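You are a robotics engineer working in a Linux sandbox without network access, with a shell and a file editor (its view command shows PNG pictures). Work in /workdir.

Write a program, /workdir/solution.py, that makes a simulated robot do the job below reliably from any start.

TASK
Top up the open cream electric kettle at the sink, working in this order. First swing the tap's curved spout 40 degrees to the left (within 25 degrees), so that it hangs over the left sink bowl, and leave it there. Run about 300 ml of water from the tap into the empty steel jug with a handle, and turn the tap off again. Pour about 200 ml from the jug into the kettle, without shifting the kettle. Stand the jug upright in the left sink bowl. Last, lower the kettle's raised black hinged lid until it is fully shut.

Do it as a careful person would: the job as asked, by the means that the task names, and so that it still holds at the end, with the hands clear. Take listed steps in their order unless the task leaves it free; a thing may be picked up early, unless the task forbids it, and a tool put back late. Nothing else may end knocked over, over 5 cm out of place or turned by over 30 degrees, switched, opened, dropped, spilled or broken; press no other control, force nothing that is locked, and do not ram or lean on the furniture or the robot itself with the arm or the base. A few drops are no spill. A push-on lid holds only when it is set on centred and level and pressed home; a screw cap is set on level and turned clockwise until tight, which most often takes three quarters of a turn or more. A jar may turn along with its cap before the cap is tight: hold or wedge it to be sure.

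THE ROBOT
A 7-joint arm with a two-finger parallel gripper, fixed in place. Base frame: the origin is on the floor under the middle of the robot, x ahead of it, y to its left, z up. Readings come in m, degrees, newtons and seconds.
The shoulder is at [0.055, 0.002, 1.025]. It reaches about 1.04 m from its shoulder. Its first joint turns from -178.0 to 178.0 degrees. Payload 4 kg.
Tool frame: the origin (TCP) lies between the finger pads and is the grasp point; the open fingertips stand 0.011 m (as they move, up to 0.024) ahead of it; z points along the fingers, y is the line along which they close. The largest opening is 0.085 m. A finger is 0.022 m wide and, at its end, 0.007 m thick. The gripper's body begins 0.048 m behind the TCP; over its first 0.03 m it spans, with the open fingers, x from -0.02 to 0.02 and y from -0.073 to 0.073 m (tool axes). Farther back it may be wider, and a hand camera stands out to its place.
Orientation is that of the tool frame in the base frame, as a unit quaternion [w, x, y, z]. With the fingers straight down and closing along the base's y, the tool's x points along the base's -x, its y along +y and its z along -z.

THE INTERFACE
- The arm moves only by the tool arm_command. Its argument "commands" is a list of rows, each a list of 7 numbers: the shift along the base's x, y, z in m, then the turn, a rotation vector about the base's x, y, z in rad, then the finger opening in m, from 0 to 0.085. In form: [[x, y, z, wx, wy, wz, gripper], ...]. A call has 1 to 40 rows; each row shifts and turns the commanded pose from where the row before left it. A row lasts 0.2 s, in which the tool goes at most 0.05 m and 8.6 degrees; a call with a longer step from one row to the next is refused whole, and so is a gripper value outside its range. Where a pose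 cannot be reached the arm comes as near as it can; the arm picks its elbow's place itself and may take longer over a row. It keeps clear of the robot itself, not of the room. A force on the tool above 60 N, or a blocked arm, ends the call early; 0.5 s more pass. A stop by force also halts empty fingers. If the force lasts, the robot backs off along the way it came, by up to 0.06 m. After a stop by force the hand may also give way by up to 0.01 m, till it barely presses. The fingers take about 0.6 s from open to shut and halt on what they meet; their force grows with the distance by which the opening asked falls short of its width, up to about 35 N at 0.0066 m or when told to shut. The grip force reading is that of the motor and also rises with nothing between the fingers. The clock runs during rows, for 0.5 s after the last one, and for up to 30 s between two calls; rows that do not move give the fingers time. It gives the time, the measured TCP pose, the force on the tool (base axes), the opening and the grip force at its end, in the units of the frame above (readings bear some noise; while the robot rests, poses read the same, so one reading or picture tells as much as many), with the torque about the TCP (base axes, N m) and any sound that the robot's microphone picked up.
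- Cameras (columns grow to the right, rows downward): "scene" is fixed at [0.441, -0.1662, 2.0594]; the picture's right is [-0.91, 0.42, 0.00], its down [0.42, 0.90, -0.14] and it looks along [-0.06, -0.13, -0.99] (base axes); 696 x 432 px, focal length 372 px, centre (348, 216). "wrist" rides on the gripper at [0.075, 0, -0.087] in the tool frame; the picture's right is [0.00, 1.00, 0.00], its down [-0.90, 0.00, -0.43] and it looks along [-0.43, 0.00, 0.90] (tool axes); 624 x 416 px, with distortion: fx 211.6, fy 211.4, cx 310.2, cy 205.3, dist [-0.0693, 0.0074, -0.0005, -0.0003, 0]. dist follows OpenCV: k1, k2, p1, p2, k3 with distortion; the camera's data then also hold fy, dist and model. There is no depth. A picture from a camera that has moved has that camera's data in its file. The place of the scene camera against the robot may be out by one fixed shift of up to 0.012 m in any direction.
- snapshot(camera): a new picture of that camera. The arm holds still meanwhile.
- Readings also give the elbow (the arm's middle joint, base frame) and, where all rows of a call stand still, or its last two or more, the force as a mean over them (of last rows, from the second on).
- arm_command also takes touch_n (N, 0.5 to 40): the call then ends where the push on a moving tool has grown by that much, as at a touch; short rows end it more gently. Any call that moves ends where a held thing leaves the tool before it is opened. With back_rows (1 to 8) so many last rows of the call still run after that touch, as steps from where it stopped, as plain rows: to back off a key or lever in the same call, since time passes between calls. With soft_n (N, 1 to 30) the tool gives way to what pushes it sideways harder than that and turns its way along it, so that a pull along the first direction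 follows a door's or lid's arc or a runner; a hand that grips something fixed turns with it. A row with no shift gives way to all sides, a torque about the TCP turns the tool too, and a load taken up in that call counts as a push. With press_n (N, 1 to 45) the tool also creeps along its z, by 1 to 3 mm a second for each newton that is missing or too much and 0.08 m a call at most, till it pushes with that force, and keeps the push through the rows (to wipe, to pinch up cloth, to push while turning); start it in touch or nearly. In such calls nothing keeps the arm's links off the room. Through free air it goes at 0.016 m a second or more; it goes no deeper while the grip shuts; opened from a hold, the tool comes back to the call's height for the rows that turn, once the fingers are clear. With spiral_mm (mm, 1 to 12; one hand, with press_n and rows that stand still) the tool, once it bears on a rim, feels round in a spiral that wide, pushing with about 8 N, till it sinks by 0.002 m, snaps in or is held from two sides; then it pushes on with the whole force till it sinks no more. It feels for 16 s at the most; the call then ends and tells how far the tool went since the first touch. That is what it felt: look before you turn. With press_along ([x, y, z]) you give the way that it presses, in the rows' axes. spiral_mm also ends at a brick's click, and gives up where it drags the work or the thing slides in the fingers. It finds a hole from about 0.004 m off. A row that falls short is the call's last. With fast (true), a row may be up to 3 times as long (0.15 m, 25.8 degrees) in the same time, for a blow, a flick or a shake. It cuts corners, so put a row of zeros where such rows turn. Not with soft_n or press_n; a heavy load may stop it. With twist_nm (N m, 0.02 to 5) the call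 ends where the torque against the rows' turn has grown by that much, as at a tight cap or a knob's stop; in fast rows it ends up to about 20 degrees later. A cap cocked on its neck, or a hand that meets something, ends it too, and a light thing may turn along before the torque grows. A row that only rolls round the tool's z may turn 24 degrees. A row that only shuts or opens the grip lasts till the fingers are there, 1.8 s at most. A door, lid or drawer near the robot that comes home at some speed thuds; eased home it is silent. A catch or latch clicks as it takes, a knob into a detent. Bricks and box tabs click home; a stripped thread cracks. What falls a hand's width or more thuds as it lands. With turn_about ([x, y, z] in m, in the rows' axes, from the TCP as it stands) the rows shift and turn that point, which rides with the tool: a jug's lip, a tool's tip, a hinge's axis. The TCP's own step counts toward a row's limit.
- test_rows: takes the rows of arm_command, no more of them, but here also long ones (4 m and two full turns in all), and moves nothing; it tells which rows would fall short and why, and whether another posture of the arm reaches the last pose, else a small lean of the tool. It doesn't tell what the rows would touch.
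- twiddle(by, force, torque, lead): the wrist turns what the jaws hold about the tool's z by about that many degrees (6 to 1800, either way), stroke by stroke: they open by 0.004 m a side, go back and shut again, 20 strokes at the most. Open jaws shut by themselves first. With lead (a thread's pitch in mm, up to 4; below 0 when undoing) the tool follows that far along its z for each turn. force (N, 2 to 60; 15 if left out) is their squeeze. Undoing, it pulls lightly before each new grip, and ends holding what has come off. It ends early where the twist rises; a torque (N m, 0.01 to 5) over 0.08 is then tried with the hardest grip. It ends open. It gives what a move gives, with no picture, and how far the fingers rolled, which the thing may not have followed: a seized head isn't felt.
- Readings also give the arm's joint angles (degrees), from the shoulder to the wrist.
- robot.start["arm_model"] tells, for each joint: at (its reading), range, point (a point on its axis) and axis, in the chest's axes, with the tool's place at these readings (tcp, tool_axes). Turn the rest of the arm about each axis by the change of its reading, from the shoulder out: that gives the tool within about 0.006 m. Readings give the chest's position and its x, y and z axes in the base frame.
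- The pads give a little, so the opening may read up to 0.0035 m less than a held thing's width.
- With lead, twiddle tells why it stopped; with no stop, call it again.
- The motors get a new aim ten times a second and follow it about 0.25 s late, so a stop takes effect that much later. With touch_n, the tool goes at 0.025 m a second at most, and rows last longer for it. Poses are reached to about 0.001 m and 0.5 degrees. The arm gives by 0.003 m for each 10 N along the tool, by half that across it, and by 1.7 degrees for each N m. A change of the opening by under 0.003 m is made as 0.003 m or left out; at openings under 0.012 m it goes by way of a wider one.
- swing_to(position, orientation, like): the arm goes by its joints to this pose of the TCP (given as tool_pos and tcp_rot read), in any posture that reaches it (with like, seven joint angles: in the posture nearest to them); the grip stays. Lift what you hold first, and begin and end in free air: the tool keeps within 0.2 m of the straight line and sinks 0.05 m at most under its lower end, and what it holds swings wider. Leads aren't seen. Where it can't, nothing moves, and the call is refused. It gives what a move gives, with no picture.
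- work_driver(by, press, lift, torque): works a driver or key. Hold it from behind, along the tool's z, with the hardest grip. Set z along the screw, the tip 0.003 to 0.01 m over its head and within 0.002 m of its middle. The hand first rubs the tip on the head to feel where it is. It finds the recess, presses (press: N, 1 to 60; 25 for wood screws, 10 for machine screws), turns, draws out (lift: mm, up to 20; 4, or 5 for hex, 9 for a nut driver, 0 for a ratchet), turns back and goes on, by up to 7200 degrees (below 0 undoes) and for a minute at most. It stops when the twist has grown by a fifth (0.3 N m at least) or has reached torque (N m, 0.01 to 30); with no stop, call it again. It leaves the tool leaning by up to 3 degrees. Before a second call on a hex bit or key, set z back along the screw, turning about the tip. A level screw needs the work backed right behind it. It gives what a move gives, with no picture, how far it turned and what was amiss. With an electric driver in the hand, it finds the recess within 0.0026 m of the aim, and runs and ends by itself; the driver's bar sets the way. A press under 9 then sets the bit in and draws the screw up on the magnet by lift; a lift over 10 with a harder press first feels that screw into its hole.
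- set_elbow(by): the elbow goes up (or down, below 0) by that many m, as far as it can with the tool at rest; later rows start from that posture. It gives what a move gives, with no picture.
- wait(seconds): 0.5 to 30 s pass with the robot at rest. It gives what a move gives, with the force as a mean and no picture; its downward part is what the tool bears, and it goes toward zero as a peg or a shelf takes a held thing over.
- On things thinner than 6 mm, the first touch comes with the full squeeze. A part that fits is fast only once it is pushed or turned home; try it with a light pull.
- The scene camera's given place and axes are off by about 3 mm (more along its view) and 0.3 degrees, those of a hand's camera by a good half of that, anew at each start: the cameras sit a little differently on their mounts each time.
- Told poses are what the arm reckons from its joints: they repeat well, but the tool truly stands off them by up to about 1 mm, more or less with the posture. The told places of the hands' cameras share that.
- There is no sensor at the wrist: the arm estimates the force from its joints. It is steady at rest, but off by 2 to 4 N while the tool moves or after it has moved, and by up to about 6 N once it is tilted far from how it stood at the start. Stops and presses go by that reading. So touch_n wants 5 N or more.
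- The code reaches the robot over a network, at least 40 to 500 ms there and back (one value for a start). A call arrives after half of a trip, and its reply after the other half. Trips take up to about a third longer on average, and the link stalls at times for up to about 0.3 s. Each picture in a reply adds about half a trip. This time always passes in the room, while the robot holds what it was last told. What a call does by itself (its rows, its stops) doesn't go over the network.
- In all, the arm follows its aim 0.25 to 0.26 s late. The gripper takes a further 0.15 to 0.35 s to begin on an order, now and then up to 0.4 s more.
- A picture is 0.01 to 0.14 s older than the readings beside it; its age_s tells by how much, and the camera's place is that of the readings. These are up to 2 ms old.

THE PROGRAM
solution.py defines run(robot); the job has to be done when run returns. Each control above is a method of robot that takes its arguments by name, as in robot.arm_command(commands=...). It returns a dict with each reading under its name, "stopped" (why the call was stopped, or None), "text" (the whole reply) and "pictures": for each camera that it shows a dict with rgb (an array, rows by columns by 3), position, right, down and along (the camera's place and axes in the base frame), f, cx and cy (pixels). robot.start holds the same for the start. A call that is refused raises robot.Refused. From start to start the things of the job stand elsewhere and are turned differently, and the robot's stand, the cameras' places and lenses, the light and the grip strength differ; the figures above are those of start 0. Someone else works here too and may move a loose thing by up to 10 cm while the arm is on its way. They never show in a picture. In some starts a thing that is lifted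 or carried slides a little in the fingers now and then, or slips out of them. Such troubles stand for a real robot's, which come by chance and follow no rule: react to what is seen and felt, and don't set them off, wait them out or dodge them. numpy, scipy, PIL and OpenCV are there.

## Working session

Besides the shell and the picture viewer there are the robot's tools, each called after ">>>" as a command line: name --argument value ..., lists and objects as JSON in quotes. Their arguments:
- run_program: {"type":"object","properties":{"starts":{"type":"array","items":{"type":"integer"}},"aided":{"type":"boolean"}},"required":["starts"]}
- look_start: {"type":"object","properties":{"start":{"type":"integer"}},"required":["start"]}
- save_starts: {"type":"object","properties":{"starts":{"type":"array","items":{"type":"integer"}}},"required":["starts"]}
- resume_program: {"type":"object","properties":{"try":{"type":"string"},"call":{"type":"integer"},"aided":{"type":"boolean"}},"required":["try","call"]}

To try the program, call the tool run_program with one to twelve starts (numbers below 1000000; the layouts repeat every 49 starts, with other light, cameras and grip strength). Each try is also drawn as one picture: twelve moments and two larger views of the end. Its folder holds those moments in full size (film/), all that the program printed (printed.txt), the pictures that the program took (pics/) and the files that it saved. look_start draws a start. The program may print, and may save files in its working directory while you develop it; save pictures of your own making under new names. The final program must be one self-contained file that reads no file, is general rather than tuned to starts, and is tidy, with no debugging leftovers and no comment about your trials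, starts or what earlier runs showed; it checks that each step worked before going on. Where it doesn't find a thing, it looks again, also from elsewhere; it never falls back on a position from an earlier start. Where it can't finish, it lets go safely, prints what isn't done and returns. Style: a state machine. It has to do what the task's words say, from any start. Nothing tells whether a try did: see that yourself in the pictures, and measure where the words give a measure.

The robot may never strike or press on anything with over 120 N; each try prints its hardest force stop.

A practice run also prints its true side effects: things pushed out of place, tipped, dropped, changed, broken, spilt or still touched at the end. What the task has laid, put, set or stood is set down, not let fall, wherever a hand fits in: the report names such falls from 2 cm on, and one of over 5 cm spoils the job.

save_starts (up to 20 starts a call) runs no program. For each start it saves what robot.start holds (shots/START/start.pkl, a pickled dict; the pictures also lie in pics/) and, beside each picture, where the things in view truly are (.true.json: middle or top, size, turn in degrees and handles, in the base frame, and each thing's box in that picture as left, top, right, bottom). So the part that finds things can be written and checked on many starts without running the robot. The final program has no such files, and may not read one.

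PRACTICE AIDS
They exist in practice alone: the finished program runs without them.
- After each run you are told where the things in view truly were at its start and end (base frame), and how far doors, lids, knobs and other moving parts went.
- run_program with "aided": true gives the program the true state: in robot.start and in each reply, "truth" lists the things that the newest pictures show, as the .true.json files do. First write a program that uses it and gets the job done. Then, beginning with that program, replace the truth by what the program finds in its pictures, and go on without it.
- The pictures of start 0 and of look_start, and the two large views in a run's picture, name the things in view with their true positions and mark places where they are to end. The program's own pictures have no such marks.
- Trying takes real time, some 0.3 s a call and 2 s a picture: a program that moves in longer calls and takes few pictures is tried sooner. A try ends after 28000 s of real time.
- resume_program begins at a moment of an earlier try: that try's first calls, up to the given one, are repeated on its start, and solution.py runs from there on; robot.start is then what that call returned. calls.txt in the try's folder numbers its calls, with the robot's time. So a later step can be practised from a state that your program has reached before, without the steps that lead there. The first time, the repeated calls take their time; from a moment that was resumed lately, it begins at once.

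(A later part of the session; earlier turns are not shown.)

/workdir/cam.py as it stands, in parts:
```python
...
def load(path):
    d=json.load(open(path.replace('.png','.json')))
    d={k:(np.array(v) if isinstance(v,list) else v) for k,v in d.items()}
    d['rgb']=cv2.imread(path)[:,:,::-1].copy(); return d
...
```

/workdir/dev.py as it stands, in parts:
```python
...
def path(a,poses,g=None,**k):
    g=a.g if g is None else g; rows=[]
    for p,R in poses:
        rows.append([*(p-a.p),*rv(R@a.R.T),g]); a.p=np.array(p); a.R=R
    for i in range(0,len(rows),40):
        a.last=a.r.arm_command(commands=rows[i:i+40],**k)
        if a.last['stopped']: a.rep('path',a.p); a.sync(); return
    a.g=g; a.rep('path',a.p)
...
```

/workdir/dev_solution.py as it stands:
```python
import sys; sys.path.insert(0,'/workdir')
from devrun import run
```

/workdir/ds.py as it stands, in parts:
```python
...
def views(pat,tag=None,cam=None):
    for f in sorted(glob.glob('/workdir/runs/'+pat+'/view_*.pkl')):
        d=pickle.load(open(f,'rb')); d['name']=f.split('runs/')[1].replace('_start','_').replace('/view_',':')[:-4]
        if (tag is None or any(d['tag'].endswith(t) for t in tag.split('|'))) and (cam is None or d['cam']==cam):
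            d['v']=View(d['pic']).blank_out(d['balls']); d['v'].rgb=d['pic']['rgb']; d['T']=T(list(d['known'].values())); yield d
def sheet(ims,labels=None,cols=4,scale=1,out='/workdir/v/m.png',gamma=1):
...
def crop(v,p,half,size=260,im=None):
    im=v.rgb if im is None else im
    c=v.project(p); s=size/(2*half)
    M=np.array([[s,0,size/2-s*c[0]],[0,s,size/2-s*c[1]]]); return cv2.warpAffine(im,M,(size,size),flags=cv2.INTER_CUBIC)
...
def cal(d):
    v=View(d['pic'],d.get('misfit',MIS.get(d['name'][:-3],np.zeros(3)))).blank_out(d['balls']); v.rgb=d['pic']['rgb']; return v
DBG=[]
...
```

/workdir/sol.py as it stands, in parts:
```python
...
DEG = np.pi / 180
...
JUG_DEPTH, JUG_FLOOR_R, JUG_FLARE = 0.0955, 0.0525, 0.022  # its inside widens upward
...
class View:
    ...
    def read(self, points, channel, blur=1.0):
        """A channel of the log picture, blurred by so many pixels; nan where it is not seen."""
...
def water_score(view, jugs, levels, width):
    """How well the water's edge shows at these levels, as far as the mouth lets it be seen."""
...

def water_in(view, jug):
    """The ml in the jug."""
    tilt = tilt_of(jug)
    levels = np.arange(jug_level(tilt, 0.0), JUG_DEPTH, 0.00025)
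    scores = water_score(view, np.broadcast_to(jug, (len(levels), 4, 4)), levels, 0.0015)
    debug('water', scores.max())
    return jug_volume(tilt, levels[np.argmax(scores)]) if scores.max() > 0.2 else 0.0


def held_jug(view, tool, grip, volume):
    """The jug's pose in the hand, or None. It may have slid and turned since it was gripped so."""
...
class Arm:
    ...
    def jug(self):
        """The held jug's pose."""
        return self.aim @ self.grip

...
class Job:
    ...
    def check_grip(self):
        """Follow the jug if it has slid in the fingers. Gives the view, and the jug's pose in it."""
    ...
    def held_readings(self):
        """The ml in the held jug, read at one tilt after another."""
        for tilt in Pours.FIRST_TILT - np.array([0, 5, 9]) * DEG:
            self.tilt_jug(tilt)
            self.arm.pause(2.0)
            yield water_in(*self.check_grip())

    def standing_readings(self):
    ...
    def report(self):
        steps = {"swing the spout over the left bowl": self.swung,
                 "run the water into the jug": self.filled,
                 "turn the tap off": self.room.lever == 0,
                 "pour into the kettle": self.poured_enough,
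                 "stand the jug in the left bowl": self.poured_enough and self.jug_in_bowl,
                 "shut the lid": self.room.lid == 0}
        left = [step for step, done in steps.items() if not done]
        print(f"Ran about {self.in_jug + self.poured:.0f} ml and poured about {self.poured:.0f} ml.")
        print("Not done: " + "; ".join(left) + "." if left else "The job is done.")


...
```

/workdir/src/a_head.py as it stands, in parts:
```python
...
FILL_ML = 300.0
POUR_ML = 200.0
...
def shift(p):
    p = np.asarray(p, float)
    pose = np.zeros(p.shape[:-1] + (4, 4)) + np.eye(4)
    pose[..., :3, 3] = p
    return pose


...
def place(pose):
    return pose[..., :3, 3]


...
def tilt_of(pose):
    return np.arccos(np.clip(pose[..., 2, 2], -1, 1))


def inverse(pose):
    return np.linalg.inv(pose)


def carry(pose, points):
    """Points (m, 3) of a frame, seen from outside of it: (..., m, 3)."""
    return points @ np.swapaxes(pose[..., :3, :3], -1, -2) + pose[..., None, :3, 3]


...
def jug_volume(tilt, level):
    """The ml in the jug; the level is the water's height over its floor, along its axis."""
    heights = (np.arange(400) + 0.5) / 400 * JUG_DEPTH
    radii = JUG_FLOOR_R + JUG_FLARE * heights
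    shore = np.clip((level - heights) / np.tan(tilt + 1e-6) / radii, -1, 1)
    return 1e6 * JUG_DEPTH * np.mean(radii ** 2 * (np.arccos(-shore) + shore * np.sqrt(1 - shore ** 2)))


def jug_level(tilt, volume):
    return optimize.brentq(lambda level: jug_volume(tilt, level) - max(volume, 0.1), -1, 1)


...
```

```bash
cd /workdir; grep -n "REFUSED" -B5 -A8 runs/027_start306/log.txt | cut -c1-420;  sed -n '/== fetch_jug/,$p' runs/027_start306/dbg.txt | cut -c1-150 | grep -v "^    \(held\|jug\)"
```

```text
80-80 swing_to 4.2s {'position': [0.413, -0.28, 1.066], 'orientation': [0.14, 0.785, -0.572, 0.192], 'like': [-48.585, 7.373, -26.644, 102.363, -150.751, -55.833, 117.096]} time: 240.5 | tool_pos: [0.413, -0.2793, 1.0665] | force: [-1.1, 1.6, 2.2] | finger_gap: 0.0853 | gripper_force: 0.1 | joint angles: [-49.7, 7.4, -27.9, 102.4, -150.5, -55.8, 116.9]
81-81 arm_command 4.4s {'commands': '11 rows gap 0.085'} time: 243.6 | tool_pos: [0.4834, -0.3109, 0.7526] | force: [-1.8, 0.1, 1.9] | finger_gap: 0.0853 | gripper_force: 0.0 | joint angles: [-25.3, 45.7, -0.5, 112.5, -96.6, -20.2, 53.3]
82-82 snapshot 1.5s {'camera': 'wrist'} taken
83-83 arm_command 5.6s {'commands': '11 rows gap 0.085'} time: 248.0 | tool_pos: [0.508, -0.2813, 1.0653] | force: [-1.9, -1.1, 2.6] | finger_gap: 0.0853 | gripper_force: 0.0 | joint angles: [-40.9, 20.2, -29.6, 87.6, -142.8, -63.7, 108.2]
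84-84 swing_to 9.3s {'position': [0.28, -0.38, 1.535], 'orientation': [-0.06, -0.239, 0.787, -0.565], 'like': [-45.807, -6.591, -11.256, 56.391, -137.695, -74.203, 78.301]} time: 253.9 | tool_pos: [0.2793, -0.3805, 1.5356] | force: [-1.7, -0.8, 1.7] | finger_gap: 0.0853 | gripper_force: 0.0 | joint angles: [-43.3, -6.5, -9.4, 56.1, -137.0, -74.8, 78.3]
85:85 swing_to REFUSED it found no way there; nothing moved {'position': [0.26631417233861854, -0.4752946770251312, 1.6396331723032311], 'orientation': [0.18084790368742784, 0.18508138905123248, -0.6086470054735101, 0.7500584896438798], 'like': [-52.8939129180042, -3.6277848552343155, -9.08650379048964, 67.98379052754235, -102.25139283503125, -43.22041189680747, 56.335909112027245]}
86:86 swing_to REFUSED it found no way there; nothing moved {'position': [0.32744145985822604, -0.5353572706813858, 1.5641099470886455], 'orientation': [0.2606113004689546, 0.3826034322835479, -0.48497871103433304, 0.7419514900020121], 'like': [-61.01497247576844, -0.9561378303775991, -4.813419358962463, 82.71482478691479, -68.30317110091138, -15.60600862413487, 38.70352865600002]}
87:87 swing_to REFUSED it found no way there; nothing moved {'position': [0.2601928349538176, -0.4960689910328374, 1.624433911533329], 'orientation': [0.3049243283055294, 0.3252953624677066, -0.4798559051781949, 0.7556072997463964], 'like': [-61.36112803403276, -7.011343122657843, -3.6811290380965107, 82.18413949366942, -75.03277743386356, -19.841517645349327, 46.65779913680889]}
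88:88 swing_to REFUSED it found no way there; nothing moved {'position': [0.2416089293872004, -0.5787682853032399, 1.6005073869802773], 'orientation': [0.2714158043062484, 0.24778654339395112, -0.5725544552035678, 0.7328824502689469], 'like': [-64.91345009729072, 3.035869700874944, -6.075044888803835, 70.98910396856009, -92.70690332282479, -27.278401952356514, 53.86270269015684]}
89:89 swing_to REFUSED it found no way there; nothing moved {'position': [0.34271054684007085, -0.42537977888979794, 1.6510112710721858], 'orientation': [0.10646705525920401, 0.2382478461088975, -0.5796229315114421, 0.7719714937968803], 'like': [-39.55490160278952, -4.655583478928793, -5.679726408153413, 68.12470859975556, -102.03189973737828, -41.690147397723244, 56.33912742199025]}
90:90 swing_to REFUSED it found no way there; nothing moved {'position': [0.422653522221297, -0.41074824396980636, 1.652566890993389], 'orientation': [0.10789611138666556, 0.34395532567173104, -0.47069420120232514, 0.8052950589965114], 'like': [-43.30522874933274, -3.1758214073365165, -7.7553761685673255, 72.98556241833289, -89.44914206253712, -24.615816742183583, 51.59082426779336]}
91-91 swing_to 3.9s {'position': [0.295, -0.402, 1.647], 'orientation': [0.047, 0.199, -0.669, 0.715], 'like': [-42.801, -6.891, -8.5, 58.281, -123.179, -54.382, 68.678]} time: 261.7 | tool_pos: [0.2948, -0.4012, 1.6461] | force: [-3.5, -0.7, 1.9] | finger_gap: 0.0853 | gripper_force: 0.1 | joint angles: [-43.5, -7.0, -9.0, 58.4, -123.4, -54.3, 68.6]
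92-92 swing_to 6.9s {'position': [0.56, -0.325, 1.583], 'orientation': [0.016, 0.543, -0.32, 0.776], 'like': [-37.738, -1.54, -3.033, 78.001, -60.468, 3.37, 30.405]} time: 266.0 | tool_pos: [0.5603, -0.3251, 1.5825] | force: [-1.5, -1.0, 3.0] | finger_gap: 0.0853 | gripper_force: 0.1 | joint angles: [-41.8, -1.4, -6.8, 78.0, -65.0, 3.7, 34.7]
93-93 swing_to 3.4s {'position': [0.588, -0.269, 1.311], 'orientation': [-0.017, 0.801, -0.29, 0.524], 'like': [-35.206, 1.135, -0.3, 87.861, -29.113, 32.245, 11.269]} time: 268.6 | tool_pos: [0.5882, -0.2691, 1.3116] | force: [-0.4, -0.8, 3.1] | finger_gap: 0.0853 | gripper_force: 0.0 | joint angles: [-40.4, 1.3, -5.7, 87.7, -28.7, 32.1, 10.9]
94-94 swing_to 4.2s {'position': [0.405, -0.254, 1.087], 'orientation': [0.055, 0.922, -0.356, 0.142], 'like': [-32.675, 3.81, 2.434, 97.72, 2.242, 61.121, -7.867]} time: 271.3 | tool_pos: [0.4049, -0.2551, 1.0863] | force: [-0.2, 0.5, 2.1] | finger_gap: 0.0853 | gripper_force: 0.1 | joint angles: [-37.0, 3.9, -2.1, 97.8, 2.7, 60.9, -8.2]
95-95 arm_command 5.9s {'commands': '13 rows gap 0.085'} time: 274.9 | tool_pos: [0.4792, -0.3724, 0.814] | force: [-1.4, 1.7, 1.6] | finger_gap: 0.0853 | gripper_force: 0.1 | joint angles: [-41.0, 39.3, 0.9, 100.8, -0.9, 22.5, 0.3]
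96-96 snapshot 1.9s {'camera': 'wrist'} taken
97-97 arm_command 8.7s {'commands': '12 rows gap 0.085'} time: 280.1 | tool_pos: [0.3512, -0.3445, 1.0574] | force: [-0.4, 0.7, 2.8] | finger_gap: 0.0853 | gripper_force: 0.0 | joint angles: [-52.9, 7.9, -1.2, 98.6, -3.2, 56.2, 11.1]
98-98 swing_to 9.0s {'position': [0.308, -0.46, 1.219], 'orientation': [0.194, 0.856, -0.309, 0.366], 'like': [-56.731, -2.202, 15.256, 96.292, -26.435, 42.838, 45.03]} time: 285.0 | tool_pos: [0.3076, -0.4602, 1.2194] | force: [-2.2, 0.7, 2.3] | finger_gap: 0.0853 | gripper_force: 0.1 | joint angles: [-64.7, -1.9, 7.5, 96.0, -26.8, 42.9, 45.2]
== fetch_jug call 18 t=59 in_jug 0 poured 0 flow 38.0 swing 39.9
view 5 call 21 t=71 w=0.0400 fetch_jug.pick_up wrist  sink [-0.  1.  0. -0.] jug [-57. -39.  -0.   2.] kettle [-2.  1. -0.  1.]
!! Setback('the jug has moved')
== recover call 21 t=71 in_jug 0 poured 0 flow 38.0 swing 39.9
== find_jug call 22 t=73 in_jug 0 poured 0 flow 38.0 swing 39.9
view 6 call 25 t=78 w=0.0853 find_jug.look_at wrist  sink [-0.  1.  0. -0.] jug [ 0. -1.  0.  2.] kettle [-2.  1. -0.  1.]
    handle 0.853 0.186
== fetch_jug call 25 t=78 in_jug 0 poured 0 flow 38.0 swing 39.9
view 7 call 28 t=90 w=0.0405 fetch_jug.pick_up wrist  sink [-0.  1.  0. -0.] jug [-1. -1. -0. -0.] kettle [-2.  1. -0.  1.]
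view 8 call 32 t=100 w=0.0064 fetch_jug.pick_up.check_grip wrist  sink [-0.  1.  0. -0.] jug [ 1. -3.  3. -2.] kettle [-2.  1. -0.  1.]
view 9 call 34 t=103 w=0.0064 fetch_jug.pick_up.check_grip wrist  sink [-0.  1.  0. -0.] jug [ 2. -3.  4. -2.] kettle [-2.  1. -0.  1.]
== place_jug call 34 t=103 in_jug 0 poured 0 flow 38.0 swing 39.9
view 10 call 36 t=112 w=0.0064 place_jug.bring_jug_low.check_grip wrist  sink [-0.  1.  0. -0.] jug [ 2. -3.  3. -2.] kettle [-2.  1. -0.  1.]
view 11 call 41 t=122 w=0.0400 place_jug wrist  sink [-0.  1.  0. -0.] jug [ 4. -3.  1. -2.] kettle [-2.  1. -0.  1.]
== run_water call 41 t=122 in_jug 0 poured 0 flow 38.0 swing 39.9
view 12 call 50 t=148 w=0.0099 run_water scene  sink [-0.  1.  0. -0.] jug [ 0. -1.  0. -2.] kettle [-2.  1. -0.  1.]
== shut_tap call 52 t=156 in_jug 0 poured 0 flow 38.0 swing 39.9
== gauge_jug call 55 t=163 in_jug 0 poured 0 flow 38.0 swing 39.9
view 13 call 62 t=184 w=0.0853 gauge_jug.agreed.standing_readings.look_at wrist  sink [-0.  1.  0. -0.] jug [ 0. -1.  0. -2.] kettle [-2.  1. -0.  1.]
    water 0.505
    reading 187.741 expected 209.0
== run_water call 62 t=184 in_jug 192 poured 0 flow 34.9 swing 39.9
view 14 call 71 t=213 w=0.0099 run_water scene  sink [-0.  1.  0. -0.] jug [-2. -1. -0. -2.] kettle [-2.  1. -0.  1.]
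== shut_tap call 73 t=220 in_jug 192 poured 0 flow 34.9 swing 39.9
== gauge_jug call 76 t=226 in_jug 192 poured 0 flow 34.9 swing 39.9
view 15 call 82 t=244 w=0.0853 gauge_jug.agreed.standing_readings.look_at wrist  sink [-0.  1.  0. -0.] jug [-2. -1. -0. -2.] kettle [-2.  1. -0.  1.]
    water 0.512
    reading 304.134 expected 307.188
== take_jug call 82 t=244 in_jug 305 poured 0 flow 34.2 swing 39.9
!! Refused('it found no way there; nothing moved')
== recover call 88 t=254 in_jug 305 poured 0 flow 34.2 swing 39.9
== find_jug call 88 t=254 in_jug 305 poured 0 flow 34.2 swing 39.9
view 16 call 96 t=275 w=0.0853 find_jug.look_at wrist  sink [-0.  1.  0. -0.] jug [-1. -1. -0. -2.] kettle [-2.  1. -0.  1.]
    handle 0.258 0.047
== take_jug call 96 t=275 in_jug 305 poured 0 flow 34.2 swing 39.9
view 17 call 102 t=296 w=0.0853 take_jug.find_kettle.find_kettle.look_at wrist  sink [-0.  1.  0. -0.] jug [-0. -1. -0.  6.] kettle [-2.  1. -0.  1.]
    kettle 1.289 1.687
view 18 call 110 t=328 w=0.0400 take_jug.pick_up wrist  sink [-0.  1.  0. -0.] jug [-0. -1. -0.  6.] kettle [-1.  2. -0.  1.]
view 19 call 114 t=337 w=0.0064 take_jug.pick_up.check_grip wrist  sink [-0.  1.  0. -0.] jug [ 1. -2.  2.  6.] kettle [-1.  2. -0.  1.]
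== carry_jug call 114 t=337 in_jug 305 poured 0 flow 34.2 swing 39.9
view 20 call 116 t=344 w=0.0064 carry_jug.check_firm_grip.check_grip wrist  sink [-0.  1.  0. -0.] jug [ 0. -1.  2.  6.] kettle [-1.  2. -0.  1.]
    lookout hidden 0.0 0.069
view 21 call 118 t=352 w=0.0064 carry_jug.check_firm_grip.check_grip wrist  sink [-0.  1.  0. -0.] jug [ 2. -1.  3.  6.] kettle [-1.  2. -0.  1.]
    kettle 1.351 0.583
view 22 call 120 t=361 w=0.0060 carry_jug.check_firm_grip.check_grip wrist  sink [-0.  1.  0. -0.] jug [-5. 24. -9.  6.] kettle [-1.  2. -0.  1.]
    kettle 1.393 -2.836
== pour call 120 t=361 in_jug 305 poured 0 flow 34.2 swing 39.9
view 23 call 122 t=365 w=0.0060 pour.check_firm_grip.check_grip wrist  sink [-0.  1.  0. -0.] jug [ -7.  30. -13.   6.] kettle [-1.  2. -0.  1.]
view 24 call 126 t=377 w=0.0064 pour.agreed.held_readings.check_grip wrist  sink [-0.  1.  0. -0.] jug [ -5.  26. -13.   3.] kettle [-1.  2. -0.  1.]
    water 0.314
    reading 138.354 expected 104.745
view 25 call 129 t=384 w=0.0060 pour.agreed.held_readings.check_grip wrist  sink [-0.  1.  0. -0.] jug [ -5.  25. -10.   6.] kettle [-1.  2. -0.  1.]
    water 0.325
    reading 137.508 expected 104.745
== pour call 129 t=384 in_jug 138 poured 167 flow 34.2 swing 39.9
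view 26 call 131 t=387 w=0.0060 pour.check_firm_grip.check_grip wrist  sink [-0.  1.  0. -0.] jug [ -6.  28. -13.   5.] kettle [-1.  2. -0.  1.]
view 27 call 135 t=399 w=0.0060 pour.agreed.held_readings.check_grip wrist  sink [-0.  1.  0. -0.] jug [ -6.  28. -12.   6.] kettle [-1.  2. -0.  1.]
    water 0.305
    reading 104.232 expected 104.745
== place_jug call 135 t=399 in_jug 104 poured 200 flow 34.2 swing 39.9
view 28 call 138 t=416 w=0.0060 place_jug.bring_jug_low.check_grip wrist  sink [-0.  1.  0. -0.] jug [ 2. -2.  1.  5.] kettle [-1.  2. -0.  1.]
view 29 call 143 t=427 w=0.0400 place_jug wrist  sink [-0.  1.  0. -0.] jug [ 3. -5.  1.  4.] kettle [-1.  2. -0.  1.]
== shut_lid call 143 t=427 in_jug 104 poured 200 flow 34.2 swing 39.9
view 30 call 147 t=436 w=0.0853 shut_lid.find_kettle.find_kettle.look_at wrist  sink [-0.  1.  0. -0.] jug [-0. -0.  0.  4.] kettle [-1.  2. -0.  1.]
    kettle 1.18 1.793
view 31 call 150 t=446 w=0.0000 shut_lid wrist  sink [-0.  1.  0. -0.] jug [-0. -0.  0.  4.] kettle [-1.  0. -0. -0.]
    kettle 1.142 -0.541
view 32 call 157 t=472 w=0.0853 shut_lid.look_at wrist  sink [-0.  1.  0. -0.] jug [-0. -0.  0.  4.] kettle [-1.  0. -0. -0.]
    kettle 0.651 1.694
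```

```bash
cd /workdir; export OMP_NUM_THREADS=1 OPENBLAS_NUM_THREADS=1; cat > t21.py <<'E'
from ds import *
ims=[];lab=[]
for d in views(sys.argv[1],'held_readings.check_grip'):
    v=cal(d); g=held_jug(v,d['tool'],d['grip'],d['in_jug']); jug=d['tool']@g; DBG.clear()
    tilt=tilt_of(jug); levels=np.arange(jug_level(tilt,0.0),JUG_DEPTH,0.00025)
    sc=water_score(v,np.broadcast_to(jug,(len(levels),4,4)),levels,0.0015); k=np.argmax(sc)
    vols=np.array([jug_volume(tilt,l) for l in levels]); far=np.abs(vols-vols[k])>30
    print(d['name'],'tilt %.0f best %.2f at %.0f; other %.2f at %.0f'%(tilt/DEG,sc[k],vols[k],sc[far].max(),vols[far][np.argmax(sc[far])]))
    p=place(jug@shift([0,0,-0.02])); ims.append(crop(v,p,110,310)); lab.append(d['name']+' %.2f %.0f'%(sc[k],vols[k]))
sheet(ims[:16],lab,4,gamma=0.7)
E
python3 t21.py '02[57]*'
```

```text
025_207:24 tilt 42 best 0.34 at 104; other 0.07 at 1
025_210:24 tilt 42 best 0.33 at 91; other 0.04 at 398
025_212:24 tilt 39 best 0.19 at 119; other 0.07 at 0
025_212:25 tilt 33 best 0.28 at 118; other 0.08 at 149
025_213:32 tilt 38 best 0.35 at 122; other 0.06 at 153
027_212:21 tilt 38 best 0.15 at 121; other 0.09 at 348
027_212:22 tilt 32 best 0.19 at 122; other 0.10 at 284
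027_303:23 tilt 41 best 0.42 at 88; other 0.06 at 0
027_304:21 tilt 36 best 0.41 at 126; other 0.06 at 96
027_304:22 tilt 32 best 0.37 at 129; other 0.12 at 98
027_304:24 tilt 37 best 0.42 at 87; other 0.08 at 0
027_305:32 tilt 44 best 0.27 at 87; other 0.04 at 0
027_306:24 tilt 38 best 0.31 at 138; other 0.09 at 0
027_306:25 tilt 33 best 0.33 at 138; other 0.08 at 1
027_306:27 tilt 38 best 0.31 at 104; other 0.11 at 152
027_307:21 tilt 40 best 0.37 at 101; other 0.07 at 70
```

View /workdir/v/m.png

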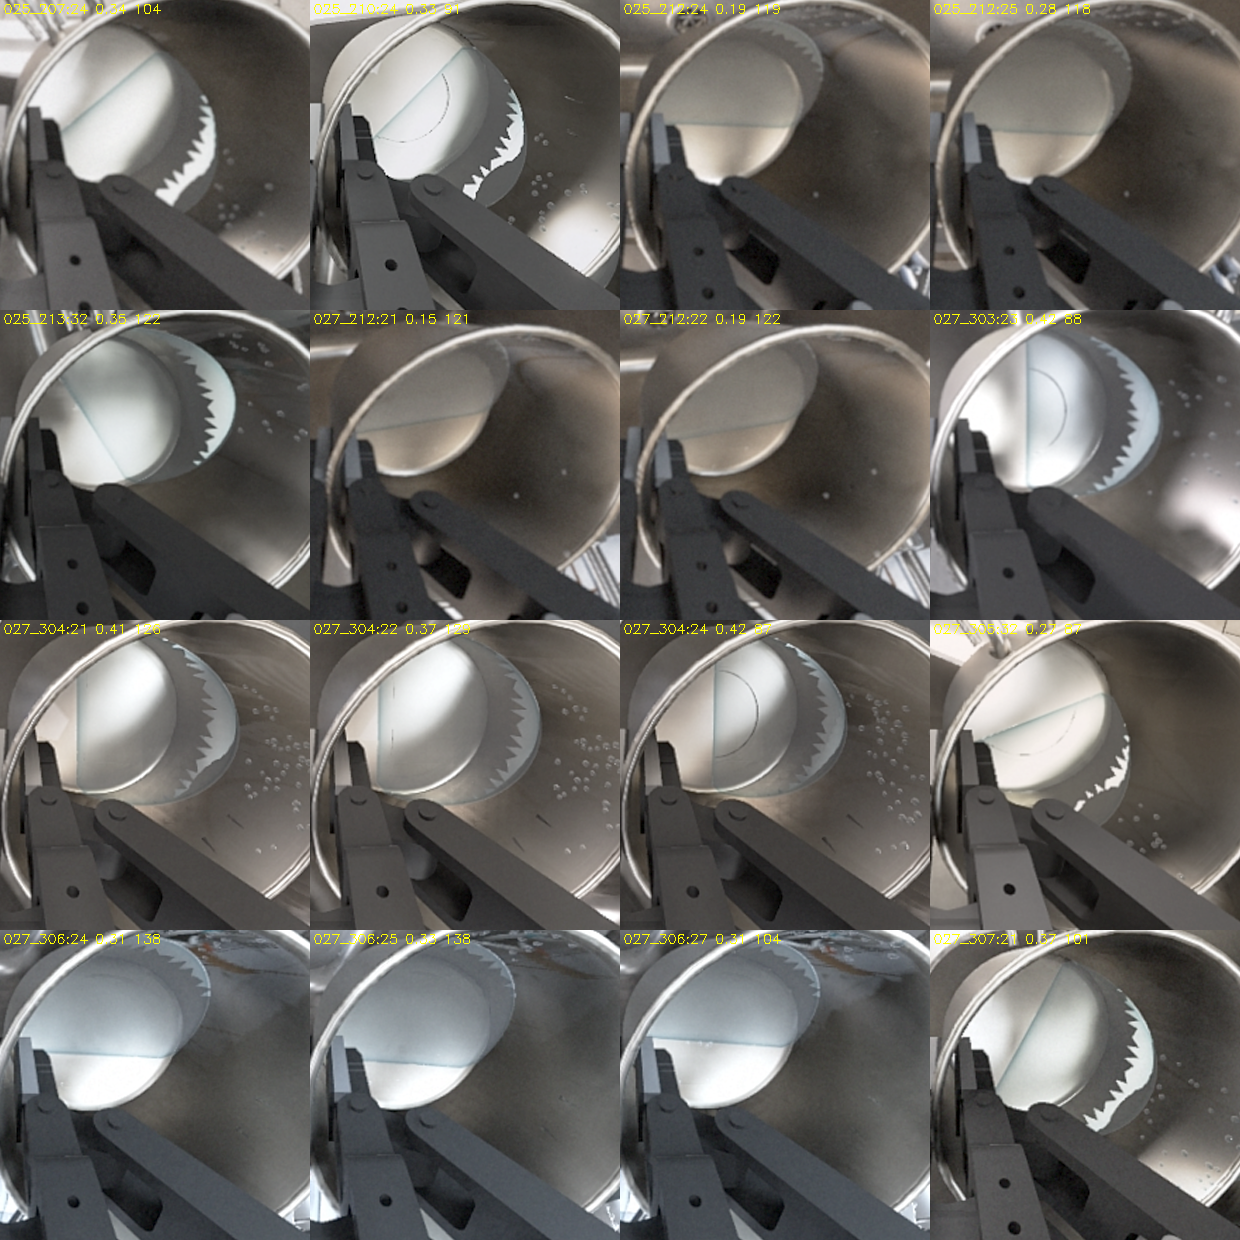

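```bash
cd /workdir; export OMP_NUM_THREADS=1 OPENBLAS_NUM_THREADS=1; cat > t22.py <<'E'
from ds import *
import re,ast
for r in sorted(glob.glob('/workdir/runs/0[12]*_start*')):
    vs=sorted(glob.glob(r+'/view_*.pkl'))
    import os
    if not vs or not os.path.exists(r+'/log.txt'): continue
    d=pickle.load(open(vs[-1],'rb')); S=d.get('sink')
    if S is None: continue
    for l in open(r+'/log.txt'):
        if ' swing_to ' in l:
            m=re.search(r"'position': (\[[^\]]*\])",l)
            if not m: continue
            p=np.array(ast.literal_eval(m.group(1)))
            if p[2]>1.42 or 'REFUSED' in l: print(r[-12:],l.split()[0],'REF' if 'REFUSED' in l else 'ok ',carry(inverse(S),p[None])[0].round(2),re.search(r"'like': (\[[^\]]*\])",l) and np.round(ast.literal_eval(re.search(r"'like': (\[[^\]]*\])",l).group(1))))
E
python3 t22.py; sed -n 74,82p runs/027_start306/log.txt | cut -c1-360; ls runs/027_start306/film
```

```text
015_start201 35 ok  [-0.13  0.2   1.63] [-46.   2.  -7.  70.  42.   1. -40.]
015_start201 36 ok  [-0.46  0.36  1.88] [-74.  -6. -22.  46.  73. -45. -55.]
015_start201 37 ok  [-0.09  0.07  1.56] [-83.  23. -11.  52.  89. -61. -85.]
019_start204 8 ok  [-0.01  0.01  1.58] [ -60.   20.   -4.   58. -105.   15.  104.]
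019_start204 40 ok  [0.03 0.09 1.44] [-52.  23.   1.  72.  55. -24. -74.]
023_start204 8 ok  [-0.01 -0.02  1.43] [-71.  25.   0.  52. -69.  49.  97.]
024_start207 20 REF [-0.25  0.66  1.06] [-9. 61.  0.  6. -7. 95. 21.]
024_start207 21 REF [-0.25  0.66  1.06] [-9. 61.  0.  6. -7. 95. 21.]
024_start207 26 REF [-0.25  0.66  1.06] [-9. 61.  0.  7. -7. 95. 21.]
024_start207 27 REF [-0.25  0.66  1.06] [-9. 61.  0.  7. -7. 95. 21.]
024_start207 32 REF [-0.25  0.66  1.06] [-9. 61.  0.  7. -7. 95. 21.]
024_start207 33 REF [-0.25  0.66  1.06] [-9. 61.  0.  7. -7. 95. 21.]
024_start207 38 REF [-0.25  0.66  1.06] [-9. 61.  0.  7. -7. 95. 21.]
024_start207 39 REF [-0.25  0.66  1.06] [-9. 61.  0.  7. -7. 95. 21.]
024_start207 44 REF [-0.25  0.66  1.06] [-9. 61.  0.  7. -7. 95. 21.]
024_start207 45 REF [-0.25  0.66  1.06] [-9. 61.  0.  7. -7. 95. 21.]
024_start207 50 REF [-0.25  0.66  1.06] [-9. 61.  0.  7. -7. 95. 21.]
024_start207 51 REF [-0.25  0.66  1.06] [-9. 61.  0.  7. -7. 95. 21.]
024_start207 56 REF [-0.25  0.66  1.06] [-9. 61.  0.  7. -7. 95. 21.]
024_start207 57 REF [-0.25  0.66  1.06] [-9. 61.  0.  7. -7. 95. 21.]
024_start208 4 ok  [-0.26 -0.    1.47] [-41.   4.  10.  46.  18.  80.  -0.]
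024_start211 38 ok  [-0.37  0.24  1.62] [-84.   5. -18.  29. -55.  88.  43.]
025_start210 37 ok  [-0.24  0.11  1.44] [-65.  10.  -0.  56. -41.  62.  24.]
025_start210 88 ok  [-0.1  -0.14  1.53] [-71.  26.   1.  52.  90. -17. -69.]
025_start210 89 ok  [-0.1   0.22  1.5 ] [-32.  28.  -6.  29.  33.  51. -54.]
025_start213 38 ok  [-0.16  0.13  1.45] [-74.  33.  -2.  15. -53.  91.  35.]
025_start213 129 ok  [-0.1  -0.3   1.44] [-84.  33.   0.  52.  76. -12. -56.]
025_start253 8 ok  [-0.02 -0.03  1.44] [-74.  24.  -5.  55. -68.  46.  99.]
027_start306 58 ok  [-0.15  0.    1.51] [ -65.   -2.   -4.   91. -149.   11.   83.]
027_start306 59 ok  [-0.23  0.51  1.54] [ -36.    3.  -29.   78. -148.   -2.   84.]
027_start306 84 ok  [-0.32  0.02  1.54] [ -46.   -7.  -11.   56. -138.  -74.   78.]
027_start306 85 REF [-0.26 -0.05  1.64] [ -53.   -4.   -9.   68. -102.  -43.   56.]
027_start306 86 REF [-0.17 -0.05  1.56] [-61.  -1.  -5.  83. -68. -16.  39.]
027_start306 87 REF [-0.25 -0.07  1.62] [-61.  -7.  -4.  82. -75. -20.  47.]
027_start306 88 REF [-0.2  -0.14  1.6 ] [-65.   3.  -6.  71. -93. -27.  54.]
027_start306 89 REF [-0.24  0.04  1.65] [ -40.   -5.   -6.   68. -102.  -42.   56.]
027_start306 90 REF [-0.19  0.1   1.65] [-43.  -3.  -8.  73. -89. -25.  52.]
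027_start306 91 ok  [-0.29  0.02  1.65] [ -43.   -7.   -8.   58. -123.  -54.   69.]
027_start306 92 ok  [-0.16  0.26  1.58] [-38.  -2.  -3.  78. -60.   3.  30.]
74 arm_command 2.9s {'commands': '7 rows gap 0.000', 'touch_n': 6} time: 221.3 | tool_pos: [0.4272, -0.6448, 1.0207] | force: [-1.0, -3.0, 2.9] | finger_gap: 0.0104 | gripper_force: 28.6 | joint angles: [-83.1, 51.3, -1.7, 69.5, -79.4, 63.9, 75.0] | stopped in row 4: the force on the tool changed by as much as was asked; the commanded pose now lies on the ro
75 arm_command 2.3s {'commands': '3 rows gap 0.030'} time: 223.2 | tool_pos: [0.4272, -0.6447, 1.0208] | force: [-0.6, -0.7, 2.3] | mean force: [-0.76, -1.22, 2.55] | finger_gap: 0.03 | gripper_force: 0.0 | joint angles: [-83.1, 51.0, -1.8, 70.0, -79.6, 63.3, 76.3]
76 arm_command 2.9s {'commands': '7 rows gap 0.030'} time: 225.5 | tool_pos: [0.3435, -0.629, 1.0522] | force: [0.2, 0.0, 3.9] | finger_gap: 0.03 | gripper_force: 0.0 | joint angles: [-90.6, 46.0, -0.6, 74.1, -76.5, 70.9, 76.9]
77 arm_command 3.4s {'commands': '3 rows gap 0.085'} time: 227.7 | tool_pos: [0.3439, -0.6291, 1.0521] | force: [0.2, 0.2, 3.7] | mean force: [0.21, 0.16, 3.76] | finger_gap: 0.0853 | gripper_force: 0.2 | joint angles: [-90.5, 46.0, -0.6, 74.0, -76.5, 70.9, 76.8]
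78 swing_to 7.5s {'position': [0.25, -0.752, 1.17], 'orientation': [-0.221, -0.563, 0.589, -0.537], 'like': [-83.72, 28.371, -5.477, 85.137, -112.415, 9.504, 94.649]} time: 233.6 | tool_pos: [0.2495, -0.7527, 1.1698] | force: [-2.0, -0.1, 2.9] | finger_gap: 0.0853 | gripper_force: 0.0 | joint angles: [-79.8, 28.2, 0.7, 85.4, -110.1, 12.0, 90.3]
79 swing_to 6.1s {'position': [0.138, -0.509, 1.09], 'orientation': [-0.225, -0.482, 0.827, -0.181], 'like': [-76.94, 10.743, -10.355, 96.274, -148.329, -51.893, 112.498]} time: 238.0 | tool_pos: [0.1381, -0.5098, 1.0902] | force: [-2.1, 0.7, 2.3] | finger_gap: 0.0853 | gripper_force: 0.1 | joint angles: [-78.3, 10.9, -11.8, 96.0, -148.2, -52.1, 112.5]
80 swing_to 4.2s {'position': [0.413, -0.28, 1.066], 'orientation': [0.14, 0.785, -0.572, 0.192], 'like': [-48.585, 7.373, -26.644, 102.363, -150.751, -55.833, 117.096]} time: 240.5 | tool_pos: [0.413, -0.2793, 1.0665] | force: [-1.1, 1.6, 2.2] | finger_gap: 0.0853 | gripper_force: 0.1 | joint angles: [-49.7, 7.4, -27.9, 102.4, -150.5, -55.8, 116.9]
81 arm_command 4.4s {'commands': '11 rows gap 0.085'} time: 243.6 | tool_pos: [0.4834, -0.3109, 0.7526] | force: [-1.8, 0.1, 1.9] | finger_gap: 0.0853 | gripper_force: 0.0 | joint angles: [-25.3, 45.7, -0.5, 112.5, -96.6, -20.2, 53.3]
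82 snapshot 1.5s {'camera': 'wrist'} taken
00_0s.png
01_21s.png
02_43s.png
03_75s.png
04_112s.png
05_146s.png
06_165s.png
07_211s.png
08_254s.png
09_324s.png
10_387s.png
11_473s.png
```

```bash
cd /workdir; python3 - <<'E'
def sub(f,a,b):
    s=open(f).read(); assert s.count(a)==1,(f,a,s.count(a)); open(f,'w').write(s.replace(a,b))
J='src/e_job.py'; P='src/c_plan.py'; W='src/d_ways.py'; S='src/b_see.py'; H='src/a_head.py'
sub(S,'''def water_in(view, jug):
    """The ml in the jug."""''','''def water_in(view, jug, clear=0.2):
    """The ml in the jug, or 0 if no water's edge shows that clearly."""''')
sub(S,"if scores.max() > 0.2 else 0.0","if scores.max() > clear else 0.0")
sub(J,'''        """The ml in the held jug, read at one tilt after another."""''','''        """The ml in the held jug, read at one tilt after another where its wall does not hide them."""''')
sub(J,'''            yield water_in(*self.check_grip())
''','''            volume = water_in(*self.check_grip(), clear=0.12)
            if volume > 0:
                yield volume
''')
sub(J,'''                 "run the water into the jug": self.filled,
''','''                 "run the right amount into the jug": abs(self.in_jug + self.poured - FILL_ML) < 45,
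''')
sub(J,'''                 "pour into the kettle": self.poured_enough,
''','''                 "pour the right amount into the kettle": abs(self.poured - POUR_ML) < 30,
''')
E
sh build.sh; cp sol.py sol_run.py
```

```text
(no output)
```

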